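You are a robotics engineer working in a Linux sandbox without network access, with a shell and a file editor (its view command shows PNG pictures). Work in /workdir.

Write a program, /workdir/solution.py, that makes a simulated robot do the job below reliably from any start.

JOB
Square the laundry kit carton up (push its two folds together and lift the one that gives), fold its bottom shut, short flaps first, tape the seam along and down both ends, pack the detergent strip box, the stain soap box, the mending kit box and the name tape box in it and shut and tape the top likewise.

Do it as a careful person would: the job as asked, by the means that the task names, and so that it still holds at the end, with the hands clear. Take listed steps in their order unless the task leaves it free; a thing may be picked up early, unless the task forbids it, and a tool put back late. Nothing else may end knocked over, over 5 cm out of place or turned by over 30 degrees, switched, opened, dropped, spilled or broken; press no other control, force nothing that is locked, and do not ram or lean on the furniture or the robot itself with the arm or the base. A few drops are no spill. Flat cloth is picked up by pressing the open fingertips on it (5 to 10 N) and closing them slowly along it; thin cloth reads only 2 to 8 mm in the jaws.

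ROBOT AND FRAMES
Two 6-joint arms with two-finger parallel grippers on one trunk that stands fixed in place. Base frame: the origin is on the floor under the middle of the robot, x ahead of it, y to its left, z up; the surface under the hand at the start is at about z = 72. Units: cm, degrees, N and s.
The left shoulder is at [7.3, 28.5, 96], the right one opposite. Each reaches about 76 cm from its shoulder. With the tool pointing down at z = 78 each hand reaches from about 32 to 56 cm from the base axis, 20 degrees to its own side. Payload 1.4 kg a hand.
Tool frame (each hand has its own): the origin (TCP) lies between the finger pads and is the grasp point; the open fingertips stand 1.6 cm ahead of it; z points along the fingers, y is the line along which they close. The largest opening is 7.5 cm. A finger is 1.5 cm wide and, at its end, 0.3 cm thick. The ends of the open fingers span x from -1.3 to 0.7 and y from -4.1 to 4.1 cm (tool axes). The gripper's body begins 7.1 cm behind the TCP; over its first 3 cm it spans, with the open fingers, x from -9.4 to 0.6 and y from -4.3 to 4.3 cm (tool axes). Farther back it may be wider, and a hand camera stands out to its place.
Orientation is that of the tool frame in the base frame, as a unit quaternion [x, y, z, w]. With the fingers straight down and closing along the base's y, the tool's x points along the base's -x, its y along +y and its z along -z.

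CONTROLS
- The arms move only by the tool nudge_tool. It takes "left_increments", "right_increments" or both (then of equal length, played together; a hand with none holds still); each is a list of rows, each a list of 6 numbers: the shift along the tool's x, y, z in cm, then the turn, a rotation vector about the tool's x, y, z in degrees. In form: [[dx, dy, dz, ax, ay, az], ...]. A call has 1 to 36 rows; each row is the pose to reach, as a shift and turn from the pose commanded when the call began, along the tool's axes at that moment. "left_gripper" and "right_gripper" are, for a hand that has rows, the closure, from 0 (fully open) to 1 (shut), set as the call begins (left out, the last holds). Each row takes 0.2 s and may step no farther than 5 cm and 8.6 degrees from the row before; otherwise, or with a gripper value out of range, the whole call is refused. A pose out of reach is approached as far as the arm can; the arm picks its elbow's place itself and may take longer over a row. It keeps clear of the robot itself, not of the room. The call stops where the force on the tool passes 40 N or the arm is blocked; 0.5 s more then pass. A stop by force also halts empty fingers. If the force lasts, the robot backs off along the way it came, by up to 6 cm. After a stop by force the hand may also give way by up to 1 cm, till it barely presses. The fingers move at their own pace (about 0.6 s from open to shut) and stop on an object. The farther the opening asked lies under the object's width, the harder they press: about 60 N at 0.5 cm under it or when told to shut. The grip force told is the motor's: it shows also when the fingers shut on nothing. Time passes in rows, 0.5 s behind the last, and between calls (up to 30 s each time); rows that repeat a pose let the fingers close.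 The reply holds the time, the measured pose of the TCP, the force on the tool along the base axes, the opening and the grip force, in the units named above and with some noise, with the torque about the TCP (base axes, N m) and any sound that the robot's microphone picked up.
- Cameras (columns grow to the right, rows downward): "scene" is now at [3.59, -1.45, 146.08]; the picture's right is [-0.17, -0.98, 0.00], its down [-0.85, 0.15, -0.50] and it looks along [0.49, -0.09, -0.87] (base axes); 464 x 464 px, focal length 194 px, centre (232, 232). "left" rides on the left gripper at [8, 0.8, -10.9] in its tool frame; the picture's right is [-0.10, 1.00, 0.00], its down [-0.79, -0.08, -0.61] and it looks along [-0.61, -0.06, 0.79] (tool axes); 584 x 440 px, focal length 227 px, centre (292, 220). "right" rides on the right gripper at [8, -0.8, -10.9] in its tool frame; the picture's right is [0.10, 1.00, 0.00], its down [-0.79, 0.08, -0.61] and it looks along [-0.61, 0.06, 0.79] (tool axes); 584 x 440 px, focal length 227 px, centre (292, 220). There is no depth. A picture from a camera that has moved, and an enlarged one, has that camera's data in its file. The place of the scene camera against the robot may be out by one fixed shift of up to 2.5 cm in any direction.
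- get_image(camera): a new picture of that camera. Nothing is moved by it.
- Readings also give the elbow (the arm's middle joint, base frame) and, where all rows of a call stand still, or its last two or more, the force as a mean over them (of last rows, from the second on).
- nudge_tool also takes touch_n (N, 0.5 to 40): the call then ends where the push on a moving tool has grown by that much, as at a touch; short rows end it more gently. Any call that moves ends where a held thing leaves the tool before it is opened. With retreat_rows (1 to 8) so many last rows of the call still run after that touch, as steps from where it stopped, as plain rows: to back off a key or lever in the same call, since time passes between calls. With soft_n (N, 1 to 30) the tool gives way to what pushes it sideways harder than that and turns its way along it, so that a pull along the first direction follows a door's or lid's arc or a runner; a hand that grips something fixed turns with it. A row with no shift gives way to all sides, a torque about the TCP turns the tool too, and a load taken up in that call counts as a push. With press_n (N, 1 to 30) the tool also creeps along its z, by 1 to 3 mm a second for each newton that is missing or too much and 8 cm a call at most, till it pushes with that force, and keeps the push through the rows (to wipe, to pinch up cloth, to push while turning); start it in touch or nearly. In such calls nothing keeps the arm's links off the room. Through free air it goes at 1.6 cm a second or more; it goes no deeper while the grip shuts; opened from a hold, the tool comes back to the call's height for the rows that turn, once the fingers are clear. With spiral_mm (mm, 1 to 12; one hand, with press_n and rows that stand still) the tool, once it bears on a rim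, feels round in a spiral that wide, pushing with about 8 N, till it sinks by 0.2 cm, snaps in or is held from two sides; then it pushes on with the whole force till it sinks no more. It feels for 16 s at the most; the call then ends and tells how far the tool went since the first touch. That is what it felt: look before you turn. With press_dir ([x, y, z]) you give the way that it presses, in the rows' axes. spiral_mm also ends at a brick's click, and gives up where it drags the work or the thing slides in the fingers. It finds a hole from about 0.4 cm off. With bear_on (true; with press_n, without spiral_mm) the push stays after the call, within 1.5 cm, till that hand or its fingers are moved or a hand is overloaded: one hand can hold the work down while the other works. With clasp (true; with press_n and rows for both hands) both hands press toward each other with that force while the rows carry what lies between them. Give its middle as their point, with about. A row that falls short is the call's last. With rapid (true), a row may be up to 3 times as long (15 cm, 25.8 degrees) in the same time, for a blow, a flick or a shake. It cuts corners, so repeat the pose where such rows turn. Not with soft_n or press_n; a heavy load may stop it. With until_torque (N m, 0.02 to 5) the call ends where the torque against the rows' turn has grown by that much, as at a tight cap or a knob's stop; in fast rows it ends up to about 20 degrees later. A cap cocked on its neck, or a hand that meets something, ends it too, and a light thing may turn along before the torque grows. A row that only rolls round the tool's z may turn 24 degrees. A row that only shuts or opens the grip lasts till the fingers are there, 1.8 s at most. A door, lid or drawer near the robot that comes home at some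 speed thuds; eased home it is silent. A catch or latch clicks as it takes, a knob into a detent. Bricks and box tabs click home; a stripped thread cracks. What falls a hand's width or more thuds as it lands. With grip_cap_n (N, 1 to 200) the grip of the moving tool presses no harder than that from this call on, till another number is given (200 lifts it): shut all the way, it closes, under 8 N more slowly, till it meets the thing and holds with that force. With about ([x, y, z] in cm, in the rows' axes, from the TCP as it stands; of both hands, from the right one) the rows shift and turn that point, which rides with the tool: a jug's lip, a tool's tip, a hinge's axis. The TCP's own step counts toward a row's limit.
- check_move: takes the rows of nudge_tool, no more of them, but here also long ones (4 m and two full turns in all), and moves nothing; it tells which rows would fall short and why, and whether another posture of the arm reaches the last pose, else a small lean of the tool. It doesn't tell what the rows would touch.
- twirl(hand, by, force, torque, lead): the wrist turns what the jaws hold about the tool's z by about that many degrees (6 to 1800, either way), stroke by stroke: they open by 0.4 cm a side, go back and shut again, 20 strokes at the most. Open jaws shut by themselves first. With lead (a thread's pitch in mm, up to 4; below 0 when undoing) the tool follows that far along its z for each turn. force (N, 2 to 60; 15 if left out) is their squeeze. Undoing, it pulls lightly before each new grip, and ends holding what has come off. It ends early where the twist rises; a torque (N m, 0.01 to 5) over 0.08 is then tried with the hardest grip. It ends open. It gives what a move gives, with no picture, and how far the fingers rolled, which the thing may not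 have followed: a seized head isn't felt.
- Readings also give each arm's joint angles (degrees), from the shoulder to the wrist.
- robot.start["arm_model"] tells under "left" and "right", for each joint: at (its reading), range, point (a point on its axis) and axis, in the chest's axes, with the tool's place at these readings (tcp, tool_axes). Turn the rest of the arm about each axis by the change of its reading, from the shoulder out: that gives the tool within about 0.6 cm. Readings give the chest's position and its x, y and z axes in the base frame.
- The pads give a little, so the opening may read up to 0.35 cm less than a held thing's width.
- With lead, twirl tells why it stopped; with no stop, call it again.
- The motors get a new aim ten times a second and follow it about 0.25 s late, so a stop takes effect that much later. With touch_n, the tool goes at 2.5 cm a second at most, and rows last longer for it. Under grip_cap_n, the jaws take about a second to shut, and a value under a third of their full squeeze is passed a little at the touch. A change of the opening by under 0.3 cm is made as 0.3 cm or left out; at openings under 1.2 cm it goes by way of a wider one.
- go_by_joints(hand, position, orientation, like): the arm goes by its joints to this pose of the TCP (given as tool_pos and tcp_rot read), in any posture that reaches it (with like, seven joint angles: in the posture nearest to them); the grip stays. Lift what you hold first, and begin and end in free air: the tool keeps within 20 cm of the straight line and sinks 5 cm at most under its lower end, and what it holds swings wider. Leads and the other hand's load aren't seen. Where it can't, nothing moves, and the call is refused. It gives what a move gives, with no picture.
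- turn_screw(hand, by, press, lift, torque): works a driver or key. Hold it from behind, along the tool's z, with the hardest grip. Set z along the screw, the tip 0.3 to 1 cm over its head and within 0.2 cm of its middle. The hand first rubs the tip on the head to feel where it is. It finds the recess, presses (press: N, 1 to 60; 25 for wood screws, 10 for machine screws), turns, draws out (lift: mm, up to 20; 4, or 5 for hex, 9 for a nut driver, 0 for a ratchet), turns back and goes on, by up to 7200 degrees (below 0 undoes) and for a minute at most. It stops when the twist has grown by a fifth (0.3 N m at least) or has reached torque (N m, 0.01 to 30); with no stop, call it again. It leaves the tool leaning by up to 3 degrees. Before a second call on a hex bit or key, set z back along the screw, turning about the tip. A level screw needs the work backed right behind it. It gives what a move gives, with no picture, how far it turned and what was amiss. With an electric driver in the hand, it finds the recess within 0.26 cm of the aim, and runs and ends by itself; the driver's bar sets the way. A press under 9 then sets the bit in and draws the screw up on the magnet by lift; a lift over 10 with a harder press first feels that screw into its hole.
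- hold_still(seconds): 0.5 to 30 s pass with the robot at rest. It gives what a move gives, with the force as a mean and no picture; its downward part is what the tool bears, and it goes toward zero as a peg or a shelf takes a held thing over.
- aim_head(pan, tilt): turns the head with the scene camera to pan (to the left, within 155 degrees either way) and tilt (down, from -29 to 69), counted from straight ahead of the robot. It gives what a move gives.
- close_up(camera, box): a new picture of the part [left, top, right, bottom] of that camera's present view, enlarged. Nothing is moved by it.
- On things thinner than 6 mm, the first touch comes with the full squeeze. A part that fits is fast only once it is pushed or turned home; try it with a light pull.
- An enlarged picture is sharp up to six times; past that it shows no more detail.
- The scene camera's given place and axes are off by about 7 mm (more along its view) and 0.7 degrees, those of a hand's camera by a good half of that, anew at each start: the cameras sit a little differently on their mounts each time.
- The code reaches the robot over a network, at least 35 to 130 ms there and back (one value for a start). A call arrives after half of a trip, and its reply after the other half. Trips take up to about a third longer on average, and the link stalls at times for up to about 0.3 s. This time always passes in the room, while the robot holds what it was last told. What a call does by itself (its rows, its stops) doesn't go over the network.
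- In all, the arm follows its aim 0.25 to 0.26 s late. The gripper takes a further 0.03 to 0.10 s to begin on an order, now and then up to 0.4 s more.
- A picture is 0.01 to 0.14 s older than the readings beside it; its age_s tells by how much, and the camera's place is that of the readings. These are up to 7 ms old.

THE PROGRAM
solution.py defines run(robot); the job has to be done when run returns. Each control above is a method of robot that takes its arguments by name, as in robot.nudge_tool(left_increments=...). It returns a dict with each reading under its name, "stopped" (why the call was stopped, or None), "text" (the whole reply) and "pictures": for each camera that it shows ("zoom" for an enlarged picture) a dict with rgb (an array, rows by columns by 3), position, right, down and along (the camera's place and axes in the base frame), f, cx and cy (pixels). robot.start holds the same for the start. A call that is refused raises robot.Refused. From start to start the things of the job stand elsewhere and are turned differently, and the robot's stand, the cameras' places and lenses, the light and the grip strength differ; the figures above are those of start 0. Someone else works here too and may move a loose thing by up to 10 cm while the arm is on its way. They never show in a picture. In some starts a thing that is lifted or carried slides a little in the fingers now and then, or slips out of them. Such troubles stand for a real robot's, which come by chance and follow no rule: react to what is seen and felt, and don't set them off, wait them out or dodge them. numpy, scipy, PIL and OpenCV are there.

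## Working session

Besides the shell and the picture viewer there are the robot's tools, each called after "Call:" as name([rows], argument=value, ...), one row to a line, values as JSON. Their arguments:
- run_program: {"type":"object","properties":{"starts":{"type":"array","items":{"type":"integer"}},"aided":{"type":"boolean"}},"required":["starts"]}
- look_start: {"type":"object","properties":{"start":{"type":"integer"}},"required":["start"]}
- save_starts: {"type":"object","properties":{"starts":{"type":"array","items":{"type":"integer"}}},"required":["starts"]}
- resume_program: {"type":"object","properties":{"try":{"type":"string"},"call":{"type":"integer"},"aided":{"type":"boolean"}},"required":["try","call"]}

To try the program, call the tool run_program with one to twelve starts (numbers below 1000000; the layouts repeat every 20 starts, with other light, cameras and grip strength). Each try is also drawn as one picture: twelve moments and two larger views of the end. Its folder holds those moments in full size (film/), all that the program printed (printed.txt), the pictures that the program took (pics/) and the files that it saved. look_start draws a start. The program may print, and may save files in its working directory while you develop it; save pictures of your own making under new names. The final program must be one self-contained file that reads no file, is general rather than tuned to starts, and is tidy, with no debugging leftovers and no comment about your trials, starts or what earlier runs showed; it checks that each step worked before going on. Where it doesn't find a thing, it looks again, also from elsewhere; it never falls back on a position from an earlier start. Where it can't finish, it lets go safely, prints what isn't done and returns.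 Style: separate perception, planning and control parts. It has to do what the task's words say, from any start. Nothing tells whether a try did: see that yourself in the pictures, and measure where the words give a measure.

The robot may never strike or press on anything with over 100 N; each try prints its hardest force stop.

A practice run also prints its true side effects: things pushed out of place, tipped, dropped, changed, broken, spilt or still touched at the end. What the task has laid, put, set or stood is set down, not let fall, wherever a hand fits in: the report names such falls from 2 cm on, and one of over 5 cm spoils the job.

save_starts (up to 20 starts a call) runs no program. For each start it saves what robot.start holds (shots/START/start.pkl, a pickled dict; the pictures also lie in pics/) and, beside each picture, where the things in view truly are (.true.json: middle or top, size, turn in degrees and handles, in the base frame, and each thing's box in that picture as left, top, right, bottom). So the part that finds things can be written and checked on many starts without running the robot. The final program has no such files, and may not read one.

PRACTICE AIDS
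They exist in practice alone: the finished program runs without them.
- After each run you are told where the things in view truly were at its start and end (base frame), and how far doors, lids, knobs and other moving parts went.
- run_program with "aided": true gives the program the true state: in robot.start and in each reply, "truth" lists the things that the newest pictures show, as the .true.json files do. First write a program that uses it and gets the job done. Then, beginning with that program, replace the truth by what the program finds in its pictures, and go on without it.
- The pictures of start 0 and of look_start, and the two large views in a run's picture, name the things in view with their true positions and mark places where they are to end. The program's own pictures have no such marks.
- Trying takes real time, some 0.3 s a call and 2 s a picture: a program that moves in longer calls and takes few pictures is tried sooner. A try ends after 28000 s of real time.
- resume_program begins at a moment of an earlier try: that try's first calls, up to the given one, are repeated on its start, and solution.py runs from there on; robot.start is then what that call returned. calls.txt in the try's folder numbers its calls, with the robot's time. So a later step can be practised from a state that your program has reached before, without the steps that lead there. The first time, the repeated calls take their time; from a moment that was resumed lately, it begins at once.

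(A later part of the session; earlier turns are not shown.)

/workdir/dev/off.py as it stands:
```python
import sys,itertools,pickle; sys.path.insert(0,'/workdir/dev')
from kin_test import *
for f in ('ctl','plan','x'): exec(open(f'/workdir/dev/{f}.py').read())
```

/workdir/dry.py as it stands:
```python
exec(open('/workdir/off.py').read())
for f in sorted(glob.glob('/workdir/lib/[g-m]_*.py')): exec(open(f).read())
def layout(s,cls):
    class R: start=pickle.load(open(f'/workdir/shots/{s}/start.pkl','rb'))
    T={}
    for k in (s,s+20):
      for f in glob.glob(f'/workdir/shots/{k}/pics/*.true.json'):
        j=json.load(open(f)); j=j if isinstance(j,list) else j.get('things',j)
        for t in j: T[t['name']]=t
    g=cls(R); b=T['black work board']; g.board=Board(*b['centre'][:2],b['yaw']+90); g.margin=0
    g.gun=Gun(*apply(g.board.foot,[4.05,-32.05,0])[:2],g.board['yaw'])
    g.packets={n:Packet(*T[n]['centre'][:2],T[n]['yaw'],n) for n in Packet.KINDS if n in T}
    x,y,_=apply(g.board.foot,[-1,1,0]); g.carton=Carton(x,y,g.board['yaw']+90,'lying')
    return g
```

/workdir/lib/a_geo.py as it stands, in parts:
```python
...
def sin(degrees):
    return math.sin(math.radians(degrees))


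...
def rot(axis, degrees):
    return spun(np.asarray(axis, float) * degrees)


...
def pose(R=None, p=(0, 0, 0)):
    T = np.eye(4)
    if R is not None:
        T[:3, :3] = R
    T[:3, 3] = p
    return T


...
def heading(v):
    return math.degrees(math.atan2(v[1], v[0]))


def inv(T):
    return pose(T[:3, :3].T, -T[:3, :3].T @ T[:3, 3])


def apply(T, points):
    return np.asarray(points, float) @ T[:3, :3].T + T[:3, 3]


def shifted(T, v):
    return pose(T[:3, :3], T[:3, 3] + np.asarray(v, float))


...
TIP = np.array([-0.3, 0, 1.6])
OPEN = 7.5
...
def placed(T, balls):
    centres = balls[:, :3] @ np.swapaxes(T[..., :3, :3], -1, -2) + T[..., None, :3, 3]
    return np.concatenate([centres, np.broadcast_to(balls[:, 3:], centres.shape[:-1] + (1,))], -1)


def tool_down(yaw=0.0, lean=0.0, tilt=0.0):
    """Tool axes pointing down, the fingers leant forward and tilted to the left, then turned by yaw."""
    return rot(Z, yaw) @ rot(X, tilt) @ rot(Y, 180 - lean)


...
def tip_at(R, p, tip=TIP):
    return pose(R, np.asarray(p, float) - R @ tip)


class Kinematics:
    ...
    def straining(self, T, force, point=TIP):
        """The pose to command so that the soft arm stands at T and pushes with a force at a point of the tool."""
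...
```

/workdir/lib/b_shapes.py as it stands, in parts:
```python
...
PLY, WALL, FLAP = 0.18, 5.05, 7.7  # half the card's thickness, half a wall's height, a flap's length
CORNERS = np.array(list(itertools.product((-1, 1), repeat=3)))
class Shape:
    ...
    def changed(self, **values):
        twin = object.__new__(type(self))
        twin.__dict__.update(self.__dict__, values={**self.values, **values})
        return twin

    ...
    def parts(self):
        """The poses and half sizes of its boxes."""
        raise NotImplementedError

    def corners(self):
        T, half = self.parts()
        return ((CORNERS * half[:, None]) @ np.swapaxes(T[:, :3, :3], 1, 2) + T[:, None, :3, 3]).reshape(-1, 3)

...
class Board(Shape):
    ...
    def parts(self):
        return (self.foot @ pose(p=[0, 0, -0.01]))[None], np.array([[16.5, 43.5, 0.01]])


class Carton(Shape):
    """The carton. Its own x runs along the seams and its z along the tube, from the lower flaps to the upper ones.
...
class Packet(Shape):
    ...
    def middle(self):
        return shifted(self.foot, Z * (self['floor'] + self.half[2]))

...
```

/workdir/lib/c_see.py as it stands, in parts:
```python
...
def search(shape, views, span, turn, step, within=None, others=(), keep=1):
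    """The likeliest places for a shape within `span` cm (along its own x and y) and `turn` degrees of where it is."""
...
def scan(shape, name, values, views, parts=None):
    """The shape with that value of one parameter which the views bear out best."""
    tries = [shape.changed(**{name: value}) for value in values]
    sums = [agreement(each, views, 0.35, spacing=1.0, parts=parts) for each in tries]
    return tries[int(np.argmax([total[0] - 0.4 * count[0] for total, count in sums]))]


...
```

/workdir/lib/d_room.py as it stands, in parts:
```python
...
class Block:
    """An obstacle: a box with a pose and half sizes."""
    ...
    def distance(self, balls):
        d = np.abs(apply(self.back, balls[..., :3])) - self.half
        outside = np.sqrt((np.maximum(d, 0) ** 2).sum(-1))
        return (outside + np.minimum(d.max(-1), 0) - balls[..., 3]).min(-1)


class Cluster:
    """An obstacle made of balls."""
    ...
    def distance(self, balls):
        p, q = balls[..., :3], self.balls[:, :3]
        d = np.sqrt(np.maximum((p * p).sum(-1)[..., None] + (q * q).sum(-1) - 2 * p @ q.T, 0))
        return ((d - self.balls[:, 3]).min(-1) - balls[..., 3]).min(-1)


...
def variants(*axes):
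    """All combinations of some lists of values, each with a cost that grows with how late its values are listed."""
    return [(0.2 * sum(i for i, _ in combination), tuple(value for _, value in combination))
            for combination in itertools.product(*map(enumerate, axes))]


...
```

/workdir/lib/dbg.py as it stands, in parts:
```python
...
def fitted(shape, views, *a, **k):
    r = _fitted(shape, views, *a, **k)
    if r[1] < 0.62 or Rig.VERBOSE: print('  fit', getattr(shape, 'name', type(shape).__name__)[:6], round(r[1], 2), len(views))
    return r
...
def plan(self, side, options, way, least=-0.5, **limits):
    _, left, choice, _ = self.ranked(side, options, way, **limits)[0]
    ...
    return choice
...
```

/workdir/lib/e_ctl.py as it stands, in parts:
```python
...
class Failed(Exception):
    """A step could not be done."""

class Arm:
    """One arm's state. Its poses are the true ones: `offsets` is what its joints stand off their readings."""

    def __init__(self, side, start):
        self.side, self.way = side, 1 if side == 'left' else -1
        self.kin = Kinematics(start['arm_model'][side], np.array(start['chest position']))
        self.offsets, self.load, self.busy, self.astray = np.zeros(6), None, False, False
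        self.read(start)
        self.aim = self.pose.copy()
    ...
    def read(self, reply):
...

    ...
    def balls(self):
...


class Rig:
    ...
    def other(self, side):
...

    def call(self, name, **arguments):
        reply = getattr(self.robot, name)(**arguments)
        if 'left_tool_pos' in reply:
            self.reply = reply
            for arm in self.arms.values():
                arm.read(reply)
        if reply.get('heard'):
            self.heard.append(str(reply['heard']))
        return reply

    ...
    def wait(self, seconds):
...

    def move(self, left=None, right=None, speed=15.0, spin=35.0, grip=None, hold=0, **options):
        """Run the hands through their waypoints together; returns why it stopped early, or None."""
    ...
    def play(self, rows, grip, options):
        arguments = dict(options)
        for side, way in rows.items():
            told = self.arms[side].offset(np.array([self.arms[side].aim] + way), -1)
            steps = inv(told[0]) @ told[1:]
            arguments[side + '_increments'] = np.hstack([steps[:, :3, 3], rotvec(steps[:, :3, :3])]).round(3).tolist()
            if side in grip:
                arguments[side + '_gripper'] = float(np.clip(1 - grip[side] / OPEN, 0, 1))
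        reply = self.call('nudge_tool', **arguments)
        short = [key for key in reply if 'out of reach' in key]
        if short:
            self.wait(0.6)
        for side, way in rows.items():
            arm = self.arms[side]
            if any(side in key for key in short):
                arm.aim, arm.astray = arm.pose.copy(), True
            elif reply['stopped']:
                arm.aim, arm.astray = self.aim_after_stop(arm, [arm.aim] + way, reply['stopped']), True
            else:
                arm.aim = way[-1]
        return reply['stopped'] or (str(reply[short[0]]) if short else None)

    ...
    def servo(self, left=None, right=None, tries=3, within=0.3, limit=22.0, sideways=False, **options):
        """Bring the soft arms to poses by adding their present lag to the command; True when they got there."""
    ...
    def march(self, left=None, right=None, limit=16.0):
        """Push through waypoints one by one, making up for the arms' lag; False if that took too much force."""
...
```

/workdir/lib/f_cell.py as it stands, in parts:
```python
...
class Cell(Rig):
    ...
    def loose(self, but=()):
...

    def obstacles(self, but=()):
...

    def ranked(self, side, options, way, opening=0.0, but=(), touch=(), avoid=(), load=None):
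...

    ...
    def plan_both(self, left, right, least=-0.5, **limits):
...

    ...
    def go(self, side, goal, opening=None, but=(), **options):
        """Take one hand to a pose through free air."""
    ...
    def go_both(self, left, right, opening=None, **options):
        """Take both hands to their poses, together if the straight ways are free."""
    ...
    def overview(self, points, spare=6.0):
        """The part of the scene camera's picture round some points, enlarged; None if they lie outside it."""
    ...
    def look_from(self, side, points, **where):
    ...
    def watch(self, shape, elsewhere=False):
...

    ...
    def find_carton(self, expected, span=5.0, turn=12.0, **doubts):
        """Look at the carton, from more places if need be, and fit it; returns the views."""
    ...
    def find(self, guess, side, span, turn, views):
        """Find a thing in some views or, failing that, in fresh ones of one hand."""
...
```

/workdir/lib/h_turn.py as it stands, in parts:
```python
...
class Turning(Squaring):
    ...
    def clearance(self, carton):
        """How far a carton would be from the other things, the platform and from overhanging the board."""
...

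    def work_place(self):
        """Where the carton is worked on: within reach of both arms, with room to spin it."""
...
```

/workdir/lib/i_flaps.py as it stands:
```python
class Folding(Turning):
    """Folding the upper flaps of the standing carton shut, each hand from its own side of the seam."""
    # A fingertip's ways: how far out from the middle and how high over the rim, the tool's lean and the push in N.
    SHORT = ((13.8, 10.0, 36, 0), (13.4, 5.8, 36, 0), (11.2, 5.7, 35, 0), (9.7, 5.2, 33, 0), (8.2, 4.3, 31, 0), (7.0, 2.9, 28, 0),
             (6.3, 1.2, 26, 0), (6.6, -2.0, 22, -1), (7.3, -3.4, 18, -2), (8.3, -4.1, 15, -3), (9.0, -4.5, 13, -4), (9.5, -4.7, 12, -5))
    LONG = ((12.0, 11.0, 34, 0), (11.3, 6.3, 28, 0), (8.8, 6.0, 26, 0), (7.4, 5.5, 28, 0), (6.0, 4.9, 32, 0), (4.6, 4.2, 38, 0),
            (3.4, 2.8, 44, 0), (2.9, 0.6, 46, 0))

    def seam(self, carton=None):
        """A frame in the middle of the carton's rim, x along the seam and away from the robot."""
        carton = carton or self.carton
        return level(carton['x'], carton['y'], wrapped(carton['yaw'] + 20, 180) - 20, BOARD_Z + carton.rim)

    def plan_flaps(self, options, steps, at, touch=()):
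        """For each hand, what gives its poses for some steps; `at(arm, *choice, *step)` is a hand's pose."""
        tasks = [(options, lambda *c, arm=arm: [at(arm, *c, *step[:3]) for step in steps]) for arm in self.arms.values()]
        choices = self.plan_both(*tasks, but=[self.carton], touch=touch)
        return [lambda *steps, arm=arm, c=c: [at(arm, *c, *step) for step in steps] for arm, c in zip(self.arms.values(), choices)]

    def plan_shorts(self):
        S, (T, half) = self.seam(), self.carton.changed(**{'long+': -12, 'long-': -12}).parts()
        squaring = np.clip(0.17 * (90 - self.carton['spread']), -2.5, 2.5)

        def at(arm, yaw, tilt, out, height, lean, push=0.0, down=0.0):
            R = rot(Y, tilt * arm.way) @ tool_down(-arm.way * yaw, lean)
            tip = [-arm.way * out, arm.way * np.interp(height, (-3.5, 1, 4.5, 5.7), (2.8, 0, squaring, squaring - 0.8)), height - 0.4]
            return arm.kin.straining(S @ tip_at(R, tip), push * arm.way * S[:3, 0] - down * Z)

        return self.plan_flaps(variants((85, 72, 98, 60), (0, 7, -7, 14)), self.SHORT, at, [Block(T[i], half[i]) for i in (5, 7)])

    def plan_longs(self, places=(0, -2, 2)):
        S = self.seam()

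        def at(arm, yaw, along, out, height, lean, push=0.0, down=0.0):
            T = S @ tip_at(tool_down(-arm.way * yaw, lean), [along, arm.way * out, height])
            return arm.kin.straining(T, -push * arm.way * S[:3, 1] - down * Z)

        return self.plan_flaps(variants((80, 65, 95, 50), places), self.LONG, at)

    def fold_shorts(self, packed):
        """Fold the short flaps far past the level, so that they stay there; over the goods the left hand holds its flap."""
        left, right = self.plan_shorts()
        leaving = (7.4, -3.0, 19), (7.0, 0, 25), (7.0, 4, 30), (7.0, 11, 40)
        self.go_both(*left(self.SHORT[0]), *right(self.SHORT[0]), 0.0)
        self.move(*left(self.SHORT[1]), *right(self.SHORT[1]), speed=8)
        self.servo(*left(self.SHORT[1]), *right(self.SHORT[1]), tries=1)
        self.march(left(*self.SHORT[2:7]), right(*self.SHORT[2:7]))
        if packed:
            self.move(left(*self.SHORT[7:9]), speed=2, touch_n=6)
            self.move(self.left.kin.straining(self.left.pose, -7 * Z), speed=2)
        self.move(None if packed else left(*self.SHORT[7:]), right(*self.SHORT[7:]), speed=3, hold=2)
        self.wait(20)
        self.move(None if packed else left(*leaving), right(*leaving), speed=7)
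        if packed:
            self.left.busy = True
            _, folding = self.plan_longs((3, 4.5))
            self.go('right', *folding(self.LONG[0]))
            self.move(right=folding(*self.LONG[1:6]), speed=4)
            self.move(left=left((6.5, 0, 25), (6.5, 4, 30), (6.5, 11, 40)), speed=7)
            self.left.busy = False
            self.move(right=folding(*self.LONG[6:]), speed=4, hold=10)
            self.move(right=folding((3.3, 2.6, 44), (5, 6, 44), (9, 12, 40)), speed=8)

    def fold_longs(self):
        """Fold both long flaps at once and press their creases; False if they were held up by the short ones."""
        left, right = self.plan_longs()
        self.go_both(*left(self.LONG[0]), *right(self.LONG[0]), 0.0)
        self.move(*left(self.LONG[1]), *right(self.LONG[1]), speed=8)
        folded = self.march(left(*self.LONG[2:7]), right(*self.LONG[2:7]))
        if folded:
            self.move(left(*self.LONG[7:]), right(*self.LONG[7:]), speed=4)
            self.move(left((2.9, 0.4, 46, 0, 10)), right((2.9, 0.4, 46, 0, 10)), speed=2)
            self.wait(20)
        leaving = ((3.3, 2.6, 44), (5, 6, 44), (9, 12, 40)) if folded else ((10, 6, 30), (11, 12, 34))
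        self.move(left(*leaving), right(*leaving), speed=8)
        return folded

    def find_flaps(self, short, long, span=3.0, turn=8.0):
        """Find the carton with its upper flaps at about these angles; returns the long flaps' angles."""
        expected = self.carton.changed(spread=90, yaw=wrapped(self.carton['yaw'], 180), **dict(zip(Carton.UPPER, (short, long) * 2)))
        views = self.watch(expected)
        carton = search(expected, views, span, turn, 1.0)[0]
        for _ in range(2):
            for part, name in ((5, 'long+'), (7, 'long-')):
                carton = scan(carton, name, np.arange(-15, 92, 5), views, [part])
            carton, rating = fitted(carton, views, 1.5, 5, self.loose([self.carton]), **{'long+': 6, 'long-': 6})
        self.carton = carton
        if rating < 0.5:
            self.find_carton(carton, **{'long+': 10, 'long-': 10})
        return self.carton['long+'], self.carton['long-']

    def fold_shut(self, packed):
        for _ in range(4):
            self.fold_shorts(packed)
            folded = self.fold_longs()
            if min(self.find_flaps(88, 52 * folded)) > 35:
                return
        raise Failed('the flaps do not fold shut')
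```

```bash
cd /workdir; python3 - <<'E'
s=open('/workdir/lib/i_flaps.py').read()
a=s.index("    def plan_shorts"); b=s.index("    def plan_longs")
s=s[:a]+'''    def plan_shorts(self, steps):
        S, (T, half) = self.seam(), self.carton.changed(**{'long+': -12, 'long-': -12}).parts()
        squaring = np.clip(0.17 * (90 - self.carton['spread']), -2.5, 2.5)

        def at(arm, yaw, tilt, out, height, lean, push=0.0, down=0.0):
            R = rot(Y, tilt * arm.way) @ tool_down(-arm.way * yaw, lean)
            tip = [-arm.way * out, arm.way * np.interp(height, (-3.5, 1, 4.5, 5.7), (2.8, 0, squaring, squaring - 0.8)), height - 0.4]
            return arm.kin.straining(S @ tip_at(R, tip), push * arm.way * S[:3, 0] - down * Z)

        return self.plan_flaps(variants((85, 72, 98, 60), (0, 7, -7, 14)), steps, at, [Block(T[i], half[i]) for i in (5, 7)])

'''+s[b:]
a=s.index("    def fold_shorts"); b=s.index("    def fold_longs")
s=s[:a]+'''    def flare_shorts(self):
        """Bend the short flaps outward, to let a hand in between them."""
        left, right = self.plan_shorts(self.FLARE)
        self.go_both(*left(self.FLARE[0]), *right(self.FLARE[0]), 0.0)
        self.move(*left(self.FLARE[1]), *right(self.FLARE[1]), speed=8)
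        self.march(left(*self.FLARE[2:5]), right(*self.FLARE[2:5]))
        self.wait(5)
        self.move(left(*self.FLARE[5:]), right(*self.FLARE[5:]), speed=8)

    def fold_shorts(self, packed):
        """Fold the short flaps far past the level, so that they stay there.

        The far one cannot pass the goods: the right hand holds it on them till a long flap lies over it."""
        out = 13.4 + FLAP * sin(max(0.0, -self.carton['short+'], -self.carton['short-']))
        start = (out + 0.4, 10.0, 36), (out, 5.8 - 0.2 * (out - 13.4), 36)
        left, right = self.plan_shorts(start + self.SHORT)
        leaving = (7.4, -3.0, 19), (7.0, 0, 25), (7.0, 4, 30), (7.0, 11, 40)
        self.go_both(*left(start[0]), *right(start[0]), 0.0)
        self.move(*left(start[1]), *right(start[1]), speed=8)
        self.servo(*left(start[1]), *right(start[1]), tries=1)
        free = self.march(left(*self.SHORT[:5]), right(*self.SHORT[:5]))
        if free and packed:
            self.move(right=right(*self.SHORT[5:7]), speed=2, touch_n=6)
            self.move(right=self.right.kin.straining(self.right.pose, -9 * Z), speed=2)
        if free and not self.move(left(*self.SHORT[5:]), None if packed else right(*self.SHORT[5:]), speed=3, hold=2, touch_n=24):
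            self.wait(20)
        packed = packed and free
        low = self.left.tip[2] - self.seam()[2, 3] < -2
        self.move(left(*leaving[1 - low:]), None if packed else right(*leaving[1 - low:]), speed=7)
        if packed:
            self.right.busy = True
            folding = self.plan_flaps(variants((80, 65, 95, 50), (-4, -5.5, -2.5)), self.LONG, self.over_long, sides=['left'])[0]
            self.go('left', *folding(self.LONG[0]))
            self.move(*folding(self.LONG[1]), speed=8)
            self.march(folding(*self.LONG[2:5]))
            self.move(right=right((6.5, 0, 25), (6.5, 4, 30), (6.5, 11, 40)), speed=7)
            self.right.busy = False
            self.march(folding(*self.LONG[5:7]))
            self.move(folding(self.LONG[7], (2.9, 0.4, 46, 0, 6)), speed=4, hold=10)
            self.move(folding((3.3, 2.6, 44), (5, 6, 44), (9, 12, 40)), speed=8)

'''+s[b:]
a=s.index("    def plan_flaps"); b=s.index("    def plan_shorts")
s=s[:a]+'''    def plan_flaps(self, options, steps, at, touch=(), sides=('left', 'right')):
        """For each hand, what gives its poses for some steps; `at(arm, *choice, *step)` is a hand's pose."""
        arms = [self.arms[side] for side in sides]
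        tasks = [(options, lambda *c, arm=arm: [at(arm, *c, *step[:3]) for step in steps]) for arm in arms]
        if len(arms) == 2:
            choices = self.plan_both(*tasks, but=[self.carton], touch=touch)
        else:
            choices = [self.plan(*sides, *tasks[0], -2.0, but=[self.carton], avoid=[Cluster(self.other(*sides).balls())])]
        return [lambda *steps, arm=arm, c=c: [at(arm, *c, *step) for step in steps] for arm, c in zip(arms, choices)]

'''+s[b:]
a=s.index("    def plan_longs"); b=s.index("    def flare_shorts")
s=s[:a]+'''    def over_long(self, arm, yaw, along, out, height, lean, push=0.0, down=0.0):
        S = self.seam()
        T = S @ tip_at(tool_down(-arm.way * yaw, lean), [along, arm.way * out, height])
        return arm.kin.straining(T, -push * arm.way * S[:3, 1] - down * Z)

'''+s[b:]
s=s.replace("left, right = self.plan_longs()","left, right = self.plan_flaps(variants((80, 65, 95, 50), (0, -2, 2)), self.LONG, self.over_long)")
a=s.index("    SHORT = "); b=s.index("    LONG = ")
s=s[:a]+'''    FLARE = ((8.3, 10.0, 36), (8.6, 5.8, 36), (12.0, 5.6, 35), (14.2, 4.8, 33), (15.5, 3.7, 31), (12.5, 6.0, 34), (12.0, 11.0, 36))
    SHORT = ((11.2, 5.7, 35), (9.7, 5.2, 33), (8.2, 4.3, 31), (7.0, 2.9, 28), (6.3, 1.2, 26),
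             (6.6, -2.0, 22, -1), (7.3, -3.4, 18, -2), (8.3, -4.1, 15, -3), (9.0, -4.5, 13, -4), (9.5, -4.7, 12, -5))
'''+s[b:]
s=s.replace("((12.0, 11.0, 34, 0), (11.3, 6.3, 28, 0), (8.8, 6.0, 26, 0), (7.4, 5.5, 28, 0), (6.0, 4.9, 32, 0), (4.6, 4.2, 38, 0),\n            (3.4, 2.8, 44, 0), (2.9, 0.6, 46, 0))","((12.0, 11.0, 34), (11.3, 6.3, 28), (8.8, 6.0, 26), (7.4, 5.5, 28), (6.0, 4.9, 32), (4.6, 4.2, 38), (3.4, 2.8, 44), (2.9, 0.6, 46))")
a=s.index("    def find_flaps")
s=s[:a]+'''    def find_flaps(self, short, long, span=3.0, turn=8.0):
        """Find the carton, whose upper flaps are expected at about these angles, and the angles that they have."""
        expected = self.carton.changed(spread=90, yaw=heading(self.seam()[:3, 0]), **dict(zip(Carton.UPPER, (short, long) * 2)))
        views = self.watch(expected)
        carton, doubts = search(expected, views, span, turn, 1.0)[0], dict.fromkeys(Carton.UPPER[1::2], 6)
        for _ in range(2):
            for part, name in ((5, 'long+'), (7, 'long-')):
                carton = scan(carton, name, np.arange(-20, 92, 5), views, [part])
            if max(carton['long+'], carton['long-']) < 20:
                doubts = dict.fromkeys(Carton.UPPER + ('spread',) * (carton.stance == 'stilts'), 6)
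                for part, name in ((4, 'short+'), (6, 'short-')):
                    carton = scan(carton, name, np.arange(-45, 100, 5), views, [part])
            carton, rating = fitted(carton, views, 1.5, 5, self.loose([self.carton]), **doubts)
        self.carton = carton
        if rating < 0.5:
            self.find_carton(carton, **doubts)

    def fold_shut(self, packed):
        for _ in range(4):
            self.fold_shorts(packed)
            self.find_flaps(88, 52 * self.fold_longs())
            if min(self.carton['long+'], self.carton['long-']) > 35:
                return
        raise Failed('the flaps do not fold shut')
'''
open('/workdir/lib/i_flaps.py','w').write(s)

s=open('/workdir/lib/e_ctl.py').read()
s=s.replace('''class Arm:''','''class Lost(Failed):
    """What a hand held has left its fingers."""


class Arm:''')
s=s.replace('''        return reply['stopped'] or (str''','''        for arm in self.arms.values():
            if arm.load is not None and arm.side not in grip and arm.width < 1.0:
                arm.load = None
                raise Lost(f'what the {arm.side} hand held has slipped out')
        return reply['stopped'] or (str''')
open('/workdir/lib/e_ctl.py','w').write(s)
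E
cat > lib/k_pack.py <<'E'


class Packing(Taping):
    """Putting the packets into the carton: two rows and two layers, toward its far end."""
    FLOOR, SQUEEZE = 0.76, 14.0
    SLOTS = {'detergent strip box': (3.5, 0.0), 'stain soap box': (-3.6, 0.0),  # aside of the seam, and over the floor
             'mending kit box': (3.0, 2.8), 'name tape box': (-3.0, 3.0)}

    @staticmethod
    def hand_on(packet, off, lean, tilt=0.0):
        """The hand's pose in a packet's frame, its fingertips `off` ahead of the middle."""
        return tip_at(tool_down(0, lean, tilt), [off, 0, max(0.65, 2 * packet.half[2] - 1.9) + 0.7 * packet.half[1] * sin(abs(tilt))])

    @staticmethod
    def gape(packet):
        return min(OPEN, 2 * packet.half[1] + 2.2)

    def picks(self, side, packet, leans, tilts):
        """The ranked ways (flip, off, lean, tilt) for a hand to take a packet."""
        def way(flip, *hold):
            T = packet.changed(yaw=packet['yaw'] + flip).foot @ shifted(self.hand_on(packet, *hold), packet['floor'] * Z)
            return [T, shifted(T, 4 * Z)]

        options = [(abs(off) * 0.2 + abs(tilt) * 0.1, (flip, off, lean, tilt))
                   for flip, off, lean, tilt in itertools.product((0, 180), (0, 1.3, -1.3, -2.6), leans, tilts)]
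        return self.ranked(side, options, way, self.gape(packet), but=[packet])

    def stowing(self, packet, off, lean, tilt, along):
        """The hand's poses from over the carton down to the packet's place in it."""
        aside, layer = self.SLOTS[packet.name]
        S, floor = shifted(self.seam(), -self.carton.rim * Z), self.FLOOR + layer
        way = []
        for share, height, pitch in ((0.3, 19.3, 10), (0.3, 14.5, 3), (0.45, 10.5, 0), (0.7, floor + 3, 0), (1, floor, 0)):
            R = rot(X, math.copysign(tilt, aside)) @ rot(Y, -pitch)
            lift = packet.half[1] * sin(tilt) + packet.half[0] * sin(pitch)
            way.append(S @ pose(R, [along, aside * share, height + lift]) @ self.hand_on(packet, off, lean))
        return way

    def stows(self, side, packet):
        """The ranked ways (off, lean, tilt, along) for a hand to put a packet in."""
        T, half = self.carton.parts()
        options = [(0.25 * abs(along - 2.3) + 0.03 * tilt, (off, lean, tilt, along)) for off, lean, tilt, along in
                   itertools.product((0, 1.3, -1.3, -2.6), (0, 6, 12, 18, 24), (8, 13, 18), np.arange(1.4, 4.0, 0.8))]
        return self.ranked(side, options, lambda *c: self.stowing(packet, *c), 2 * packet.half[1] + 0.3, but=[self.carton, packet],
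                           touch=[Block(T[i], half[i]) for i in range(8)])

    def plan_packing(self, side, packet):
        """The merit, the room left, and a pick and a stow that go together."""
        best = {}
        for stow in self.stows(side, packet)[::-1]:
            best[stow[2][:2]] = stow
        pairs = [(min(pick[1] + 1, stow[1]) + 0.3 * (pick[0] + stow[0]) - 0.08 * abs(pick[2][2] - lean), min(pick[1], stow[1]), pick[2], stow[2])
                 for pick in self.picks(side, packet, range(-6, 34, 6), (0, 7, -7))
                 for (off, lean), stow in best.items() if off == pick[2][1] and abs(pick[2][2] - lean) <= 12]
        return max(pairs, key=lambda pair: pair[0])

    def find_packet(self, name, span=11.0, turn=30.0):
        packet = self.packets[name]
        side = min(self.arms, key=lambda side: np.linalg.norm(self.arms[side].kin.base - packet.foot[:2, 3]) + 8 * (side == 'right'))
        points = apply(packet.foot, CORNERS * (packet.half + [5, 5, 0]))
        views = [self.look_from(side, points, near=22, far=36), self.overview(points)]
        del self.packets[name]
        try:
            packet = self.find(packet, side, span, turn, [view for view in views if view is not None])
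        finally:
            self.packets[name] = packet
        return packet

    def take(self, side, packet, flip, *hold):
        """Grip a packet gently and lift it."""
        arm, foot = self.arms[side], shifted(packet.changed(yaw=packet['yaw'] + flip).foot, packet['floor'] * Z)
        T = foot @ self.hand_on(packet, *hold)
        self.go(side, shifted(T, 5.5 * Z), self.gape(packet))
        self.servo(**{side: shifted(T, 3.2 * Z)}, tries=1, speed=8)
        self.move(**{side: shifted(arm.aim, -3.2 * Z)}, speed=2.5, touch_n=7)
        if arm.tip[2] - apply(T, TIP)[2] < 0.9:
            self.move(**{side: arm.aim}, grip={side: 0.0}, grip_cap_n=self.SQUEEZE, hold=7)
        if abs(arm.width - 2 * packet.half[1]) > 0.7:
            self.release(side, OPEN, shifted(T, 7 * Z))
            raise Lost(f'the {packet.name} was not gripped')
        centres = np.linspace(-1, 1, 3)[:, None] * (packet.half[0] - packet.half[1], 0, 0) + packet.half * Z
        arm.load = placed(inv(T) @ foot, np.column_stack([centres, np.full(3, packet.half[1] + 0.5)]))
        del self.packets[packet.name]
        self.move(**{side: shifted(arm.aim, 5 * Z)}, speed=8)

    def release(self, side, opening, way):
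        arm = self.arms[side]
        arm.load = None
        self.move(**{side: arm.aim}, grip={side: opening}, grip_cap_n=200, hold=3)
        self.move(**{side: way}, speed=8)

    def stow(self, side, packet, *choice):
        """Lower the held packet to its place and let go; False if something was in its way."""
        arm, way = self.arms[side], self.stowing(packet, *choice)
        self.go(side, way[0], speed=18)
        self.servo(**{side: way[1]}, tries=1, speed=6)
        lag = arm.aim[:3, 3] - arm.pose[:3, 3]
        self.move(**{side: [shifted(T, lag) for T in way[2:-1] + [shifted(way[-1], -0.8 * Z)]]}, speed=2.5, touch_n=6)
        depth = arm.pose[2, 3] - way[-1][2, 3]
        print('  stow', np.array(choice), 'depth', round(depth, 1))
        rising = [T for T in way[::-1] if T[2, 3] > arm.pose[2, 3] + 1]
        if depth > 1.9:
            self.move(**{side: rising}, speed=8)
            return False
        self.release(side, min(OPEN, arm.width + 1.0), rising)
        return True

    def relay(self, packet, packer):
        """Move a packet to where the packing hand takes it better."""
        side, (_, left, pick, _) = max(((side, self.picks(side, packet, range(-12, 48, 6), (0, 8, -8, 16, -16))[0]) for side in self.arms),
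                                       key=lambda plan: plan[1][0])
        if left < -1.5:
            raise Failed(f'the {packet.name} is out of reach')
        spots = [packet.changed(floor=0.0, x=x, y=y, yaw=yaw) for yaw in range(-90, 91, 30) for x, y, _ in
                 apply(self.board.foot, [[x, y, 0] for x in range(-10, 11, 4) for y in range(-38, 39, 4)])]
        things = self.obstacles([packet])
        spots = [(0.01 * math.dist(spot.foot[:2, 3], packet.foot[:2, 3]), (spot,)) for spot in spots
                 if min(thing.distance(np.column_stack([spot.corners(), np.zeros(8)])) for thing in things) > 3]
        hold, merits = self.hand_on(packet, *pick[1:3]), {}
        for hand, T in ((side, hold), (packer, self.hand_on(packet, 0, 12))):
            for merit, _, (spot,), _ in self.ranked(hand, spots, lambda spot: [spot.foot @ T, shifted(spot.foot @ T, 5 * Z)], OPEN, but=[packet]):
                merits[spot] = min(merits.get(spot, 99), merit)
        spot = max(merits, key=merits.get)
        self.take(side, packet, *pick)
        self.go(side, shifted(spot.foot @ hold, 4 * Z), speed=18)
        self.move(**{side: shifted(spot.foot @ hold, -1.5 * Z)}, speed=2.5, touch_n=5)
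        self.packets[packet.name] = spot
        self.release(side, self.gape(packet), shifted(self.arms[side].aim, 6 * Z))

    def pack(self, name, side):
        """Find a packet, bring it nearer if need be, and put it in the carton."""
        for attempt in range(5):
            packet = self.find_packet(name)
            _, left, pick, stow = self.plan_packing(side, packet)
            print('  pack', name[:5], round(left, 1), pick)
            if left < -0.3 and attempt < 2:
                self.relay(packet, side)
                continue
            self.take(side, packet, *pick)
            if self.stow(side, packet, *stow):
                return
        raise Failed(f'the {name} is not packed')
E
cat > t.py <<'E'
exec(open('/workdir/dry.py').read())
for s in (17,1,4,13,2,18,6,8,14,19):
    g=layout(s,Packing); p=g.work_place(); t=time.time()
    for dy,az in ((0,-38),(4,-38)):
        g.carton=Carton(p[0]-dy/3,p[1]+dy,az,'upright',**{'short+':-25,'short-':-25},**dict.fromkeys(Carton.LOWER,90))
        print(s,np.round([g.carton['x'],g.carton['y']]),round(g.clearance(g.carton),1),' | '.join(f"{r[1]:.1f} {r[2][1:]} {np.round(r[3],1).tolist()}" for r in (g.plan_packing('left',k) for k in g.packets.values())))
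print(time.time()-t)
E
python3 t.py
```

```text
17 [36. -8.] 1.8 1.6 (1.3, 24, 7) [1.3, 24.0, 13.0, 3.8] | 1.2 (0, 12, 0) [0.0, 12.0, 18.0, 2.2] | 0.9 (0, 18, 7) [0.0, 18.0, 13.0, 3.0] | 3.1 (0, 12, 7) [0.0, 12.0, 13.0, 2.2]
17 [35. -4.] 3.0 2.0 (0, 18, 7) [0.0, 18.0, 18.0, 3.8] | 1.3 (-1.3, 6, 0) [-1.3, 6.0, 18.0, 2.2] | 1.1 (-2.6, 6, 7) [-2.6, 6.0, 13.0, 2.2] | 3.2 (0, 6, 7) [0.0, 6.0, 13.0, 1.4]
1 [34. -9.] 0.2 1.3 (1.3, 18, 0) [1.3, 18.0, 18.0, 2.2] | 1.3 (-2.6, 0, -7) [-2.6, 0.0, 18.0, 1.4] | 1.6 (0, 18, 0) [0.0, 18.0, 13.0, 3.0] | -0.5 (0, 12, -7) [0.0, 12.0, 13.0, 2.2]
1 [32. -5.] 0.2 1.1 (1.3, 6, 0) [1.3, 12.0, 18.0, 1.4] | 1.3 (-2.6, 0, -7) [-2.6, 0.0, 18.0, 2.2] | 1.6 (-2.6, 18, 0) [-2.6, 12.0, 13.0, 3.8] | -0.4 (0, 6, -7) [0.0, 6.0, 13.0, 1.4]
4 [ 37. -10.] 1.3 0.9 (1.3, 24, 0) [1.3, 24.0, 13.0, 3.0] | 2.1 (0, 18, 0) [0.0, 18.0, 18.0, 3.8] | 2.1 (1.3, 24, -7) [1.3, 24.0, 13.0, 3.0] | 1.5 (1.3, 12, 0) [1.3, 18.0, 13.0, 2.2]
4 [36. -6.] 0.2 2.0 (0, 18, 0) [0.0, 18.0, 18.0, 3.8] | 2.2 (0, 12, 0) [0.0, 12.0, 18.0, 2.2] | -0.0 (0, 18, -7) [0.0, 18.0, 13.0, 3.0] | 1.7 (0, 6, -7) [0.0, 6.0, 13.0, 1.4]
13 [37. -9.] 1.7 0.5 (1.3, 24, 7) [1.3, 24.0, 13.0, 3.8] | 2.2 (0, 12, 0) [0.0, 12.0, 18.0, 2.2] | 1.7 (1.3, 24, -7) [1.3, 24.0, 13.0, 3.0] | 1.0 (1.3, 18, 0) [1.3, 18.0, 13.0, 2.2]
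13 [35. -5.] 0.4 1.4 (-1.3, 12, 7) [-1.3, 12.0, 18.0, 3.8] | 2.2 (0, 12, 0) [0.0, 12.0, 18.0, 2.2] | 1.3 (-2.6, 24, -7) [-2.6, 12.0, 13.0, 3.8] | 0.8 (-1.3, 12, 0) [-1.3, 12.0, 13.0, 3.8]
2 [37. -8.] 1.7 0.5 (-2.6, 24, 0) [-2.6, 24.0, 8.0, 1.4] | 1.6 (0, 12, 0) [0.0, 12.0, 18.0, 2.2] | 1.4 (1.3, 18, 7) [1.3, 18.0, 13.0, 1.4] | 3.1 (0, 18, 0) [0.0, 18.0, 13.0, 3.8]
2 [36. -4.] 3.0 1.3 (-2.6, 24, 0) [-2.6, 12.0, 13.0, 3.8] | 1.6 (0, 12, 0) [0.0, 12.0, 18.0, 2.2] | 2.4 (-2.6, 6, 7) [-2.6, 6.0, 13.0, 2.2] | 3.1 (0, 12, 0) [0.0, 12.0, 13.0, 2.2]
18 [37. -9.] 1.1 1.6 (1.3, 24, 0) [1.3, 24.0, 13.0, 3.8] | 1.7 (0, 12, 0) [0.0, 12.0, 18.0, 2.2] | 2.0 (-1.3, 18, 0) [-1.3, 18.0, 13.0, 3.8] | 1.4 (-2.6, 6, -7) [-2.6, 6.0, 18.0, 2.2]
18 [35. -5.] -0.3 2.1 (0, 12, 0) [0.0, 12.0, 18.0, 2.2] | 1.7 (0, 12, 0) [0.0, 12.0, 18.0, 2.2] | 2.1 (-1.3, 12, 0) [-1.3, 12.0, 13.0, 3.0] | 1.4 (-2.6, 6, -7) [-2.6, 6.0, 13.0, 3.0]
6 [ 37. -15.] 3.1 0.5 (-2.6, 24, 0) [-2.6, 24.0, 8.0, 1.4] | 0.7 (1.3, 24, 0) [1.3, 24.0, 18.0, 3.0] | -0.3 (-1.3, 24, 0) [-1.3, 24.0, 8.0, 3.0] | 0.4 (0, 24, 0) [0.0, 24.0, 18.0, 3.8]
6 [ 35. -11.] 2.1 0.9 (1.3, 24, 0) [1.3, 24.0, 13.0, 3.0] | 1.0 (0, 18, 0) [0.0, 18.0, 18.0, 3.8] | 1.7 (0, 24, 0) [0.0, 24.0, 13.0, 3.8] | 0.6 (1.3, 18, -7) [1.3, 18.0, 13.0, 2.2]
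8 [ 39. -13.] 1.1 0.5 (-2.6, 24, 0) [-2.6, 24.0, 8.0, 1.4] | 0.5 (0, 24, 0) [0.0, 24.0, 18.0, 3.8] | -0.1 (-2.6, 24, 0) [-2.6, 24.0, 8.0, 1.4] | 0.2 (1.3, 24, 0) [1.3, 24.0, 18.0, 2.2]
8 [38. -9.] -0.4 0.9 (1.3, 24, 0) [1.3, 24.0, 13.0, 3.0] | 2.1 (0, 18, 7) [0.0, 18.0, 18.0, 3.8] | 2.0 (1.3, 24, 0) [1.3, 24.0, 13.0, 3.0] | -0.3 (1.3, 12, -7) [1.3, 18.0, 13.0, 2.2]
14 [ 38. -10.] 1.2 0.1 (-2.6, 24, 0) [-2.6, 24.0, 8.0, 1.4] | 1.3 (1.3, 18, 0) [1.3, 18.0, 18.0, 2.2] | 1.7 (0, 24, 0) [0.0, 24.0, 13.0, 3.8] | 2.9 (1.3, 24, 0) [1.3, 24.0, 13.0, 3.8]
14 [37. -6.] -0.2 0.7 (-2.6, 24, 7) [-2.6, 12.0, 13.0, 3.8] | 1.2 (0, 12, -7) [0.0, 12.0, 18.0, 2.2] | 2.4 (0, 12, 0) [0.0, 12.0, 13.0, 1.4] | 3.1 (0, 12, 0) [0.0, 12.0, 13.0, 2.2]
19 [ 37. -10.] 1.6 0.2 (-2.6, 24, 7) [-2.6, 24.0, 8.0, 1.4] | 1.6 (0, 18, 0) [0.0, 18.0, 18.0, 3.8] | 0.9 (1.3, 24, 0) [1.3, 24.0, 13.0, 3.0] | 1.5 (0, 18, -7) [0.0, 18.0, 13.0, 3.8]
19 [35. -6.] 3.0 0.2 (-2.6, 24, 7) [-2.6, 24.0, 8.0, 1.4] | 1.7 (-1.3, 6, 0) [-1.3, 6.0, 18.0, 2.2] | 1.1 (-2.6, 6, 0) [-2.6, 6.0, 13.0, 2.2] | 1.7 (-2.6, 6, -7) [-2.6, 6.0, 13.0, 3.0]
0.9212265014648438
```

```bash
cd /workdir; ls; ls lib; wc -l lib/*.py; cat mk; cat lib/x3.py; ls runs | tail -8
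```

```text
cam.pkl
dev
dry.py
lib
mk
mk.sh
mont.py
off.py
pics
runs
sh.py
shots
solution.py
start0
t.py
t_cam.py
t_cam2.py
t_cam3.py
t_first.py
t_gun.py
t_things.py
v
a_geo.py
b_shapes.py
c_see.py
d_room.py
dbg.py
e_ctl.py
f_cell.py
g_square.py
h_turn.py
i_flaps.py
j_tape.py
k_pack.py
x1.py
x2.py
x3.py
   247 lib/a_geo.py
   134 lib/b_shapes.py
   313 lib/c_see.py
   137 lib/d_room.py
   123 lib/dbg.py
   181 lib/e_ctl.py
   300 lib/f_cell.py
   125 lib/g_square.py
   206 lib/h_turn.py
   120 lib/i_flaps.py
   105 lib/j_tape.py
   142 lib/k_pack.py
    26 lib/x1.py
     9 lib/x2.py
    18 lib/x3.py
  2186 total
#!/bin/bash
cd /workdir; f=""; for a in "$@"; do f="$f $(ls lib/$a*.py | head -1)"; done; cat $f > solution.py; python3 -c "import ast;ast.parse(open('solution.py').read())"
def run(robot):
    g=resumed(Taping,robot); Rig.VERBOSE=False; g.body=1; p=g.work_place()
    def side():
        T=pose(tool_down(0,0),[42,-24,101]); g.go('right',T,3.0)
        C=pose(np.column_stack([-X,-Z,-Y]) if np.linalg.det(np.column_stack([-X,-Z,-Y]))>0 else np.column_stack([X,-Z,-Y]),[0,0,0])
        best=None
        for roll in range(0,360,10):
            for pitch in (0,10,20):
                A=pose(C[:3,:3]@rot(Z,roll)@rot(X,-pitch),[42,8,111])@inv(g.left.mount)
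                m=room(g.left.kin,g.left.kin.solve(A),OPEN,g.obstacles()+[Cluster(g.right.balls())])
                if best is None or m>best[0]: best=m,A
        print(best[0]); g.go('left',best[1],hold=3)
        v=g.view('left'); u=v.project(apply(g.right.pose,[0,0,-9])); print(u)
        z=g.view_of('left',g.call('close_up',camera='left',box=[int(x) for x in (*np.clip(u-110,0,[364,220]),*np.clip(u-110,0,[364,220])+220)])['pictures']['zoom'])
        pickle.dump(g.right.pose,open('rp.pkl','wb'))
    def tip():
        Rig.VERBOSE=True; g.turn_over(p)
    steps(g,side,lambda: g.find_carton(g.carton),lambda: g.shift_to(36,-12,g.carton['yaw']-185),g.lay_strip,lambda: g.find_carton(g.carton),tip)
081_start37
082_start37
083_start37
084_start37
085_start21
086_start37
087_start37
088_start37
```

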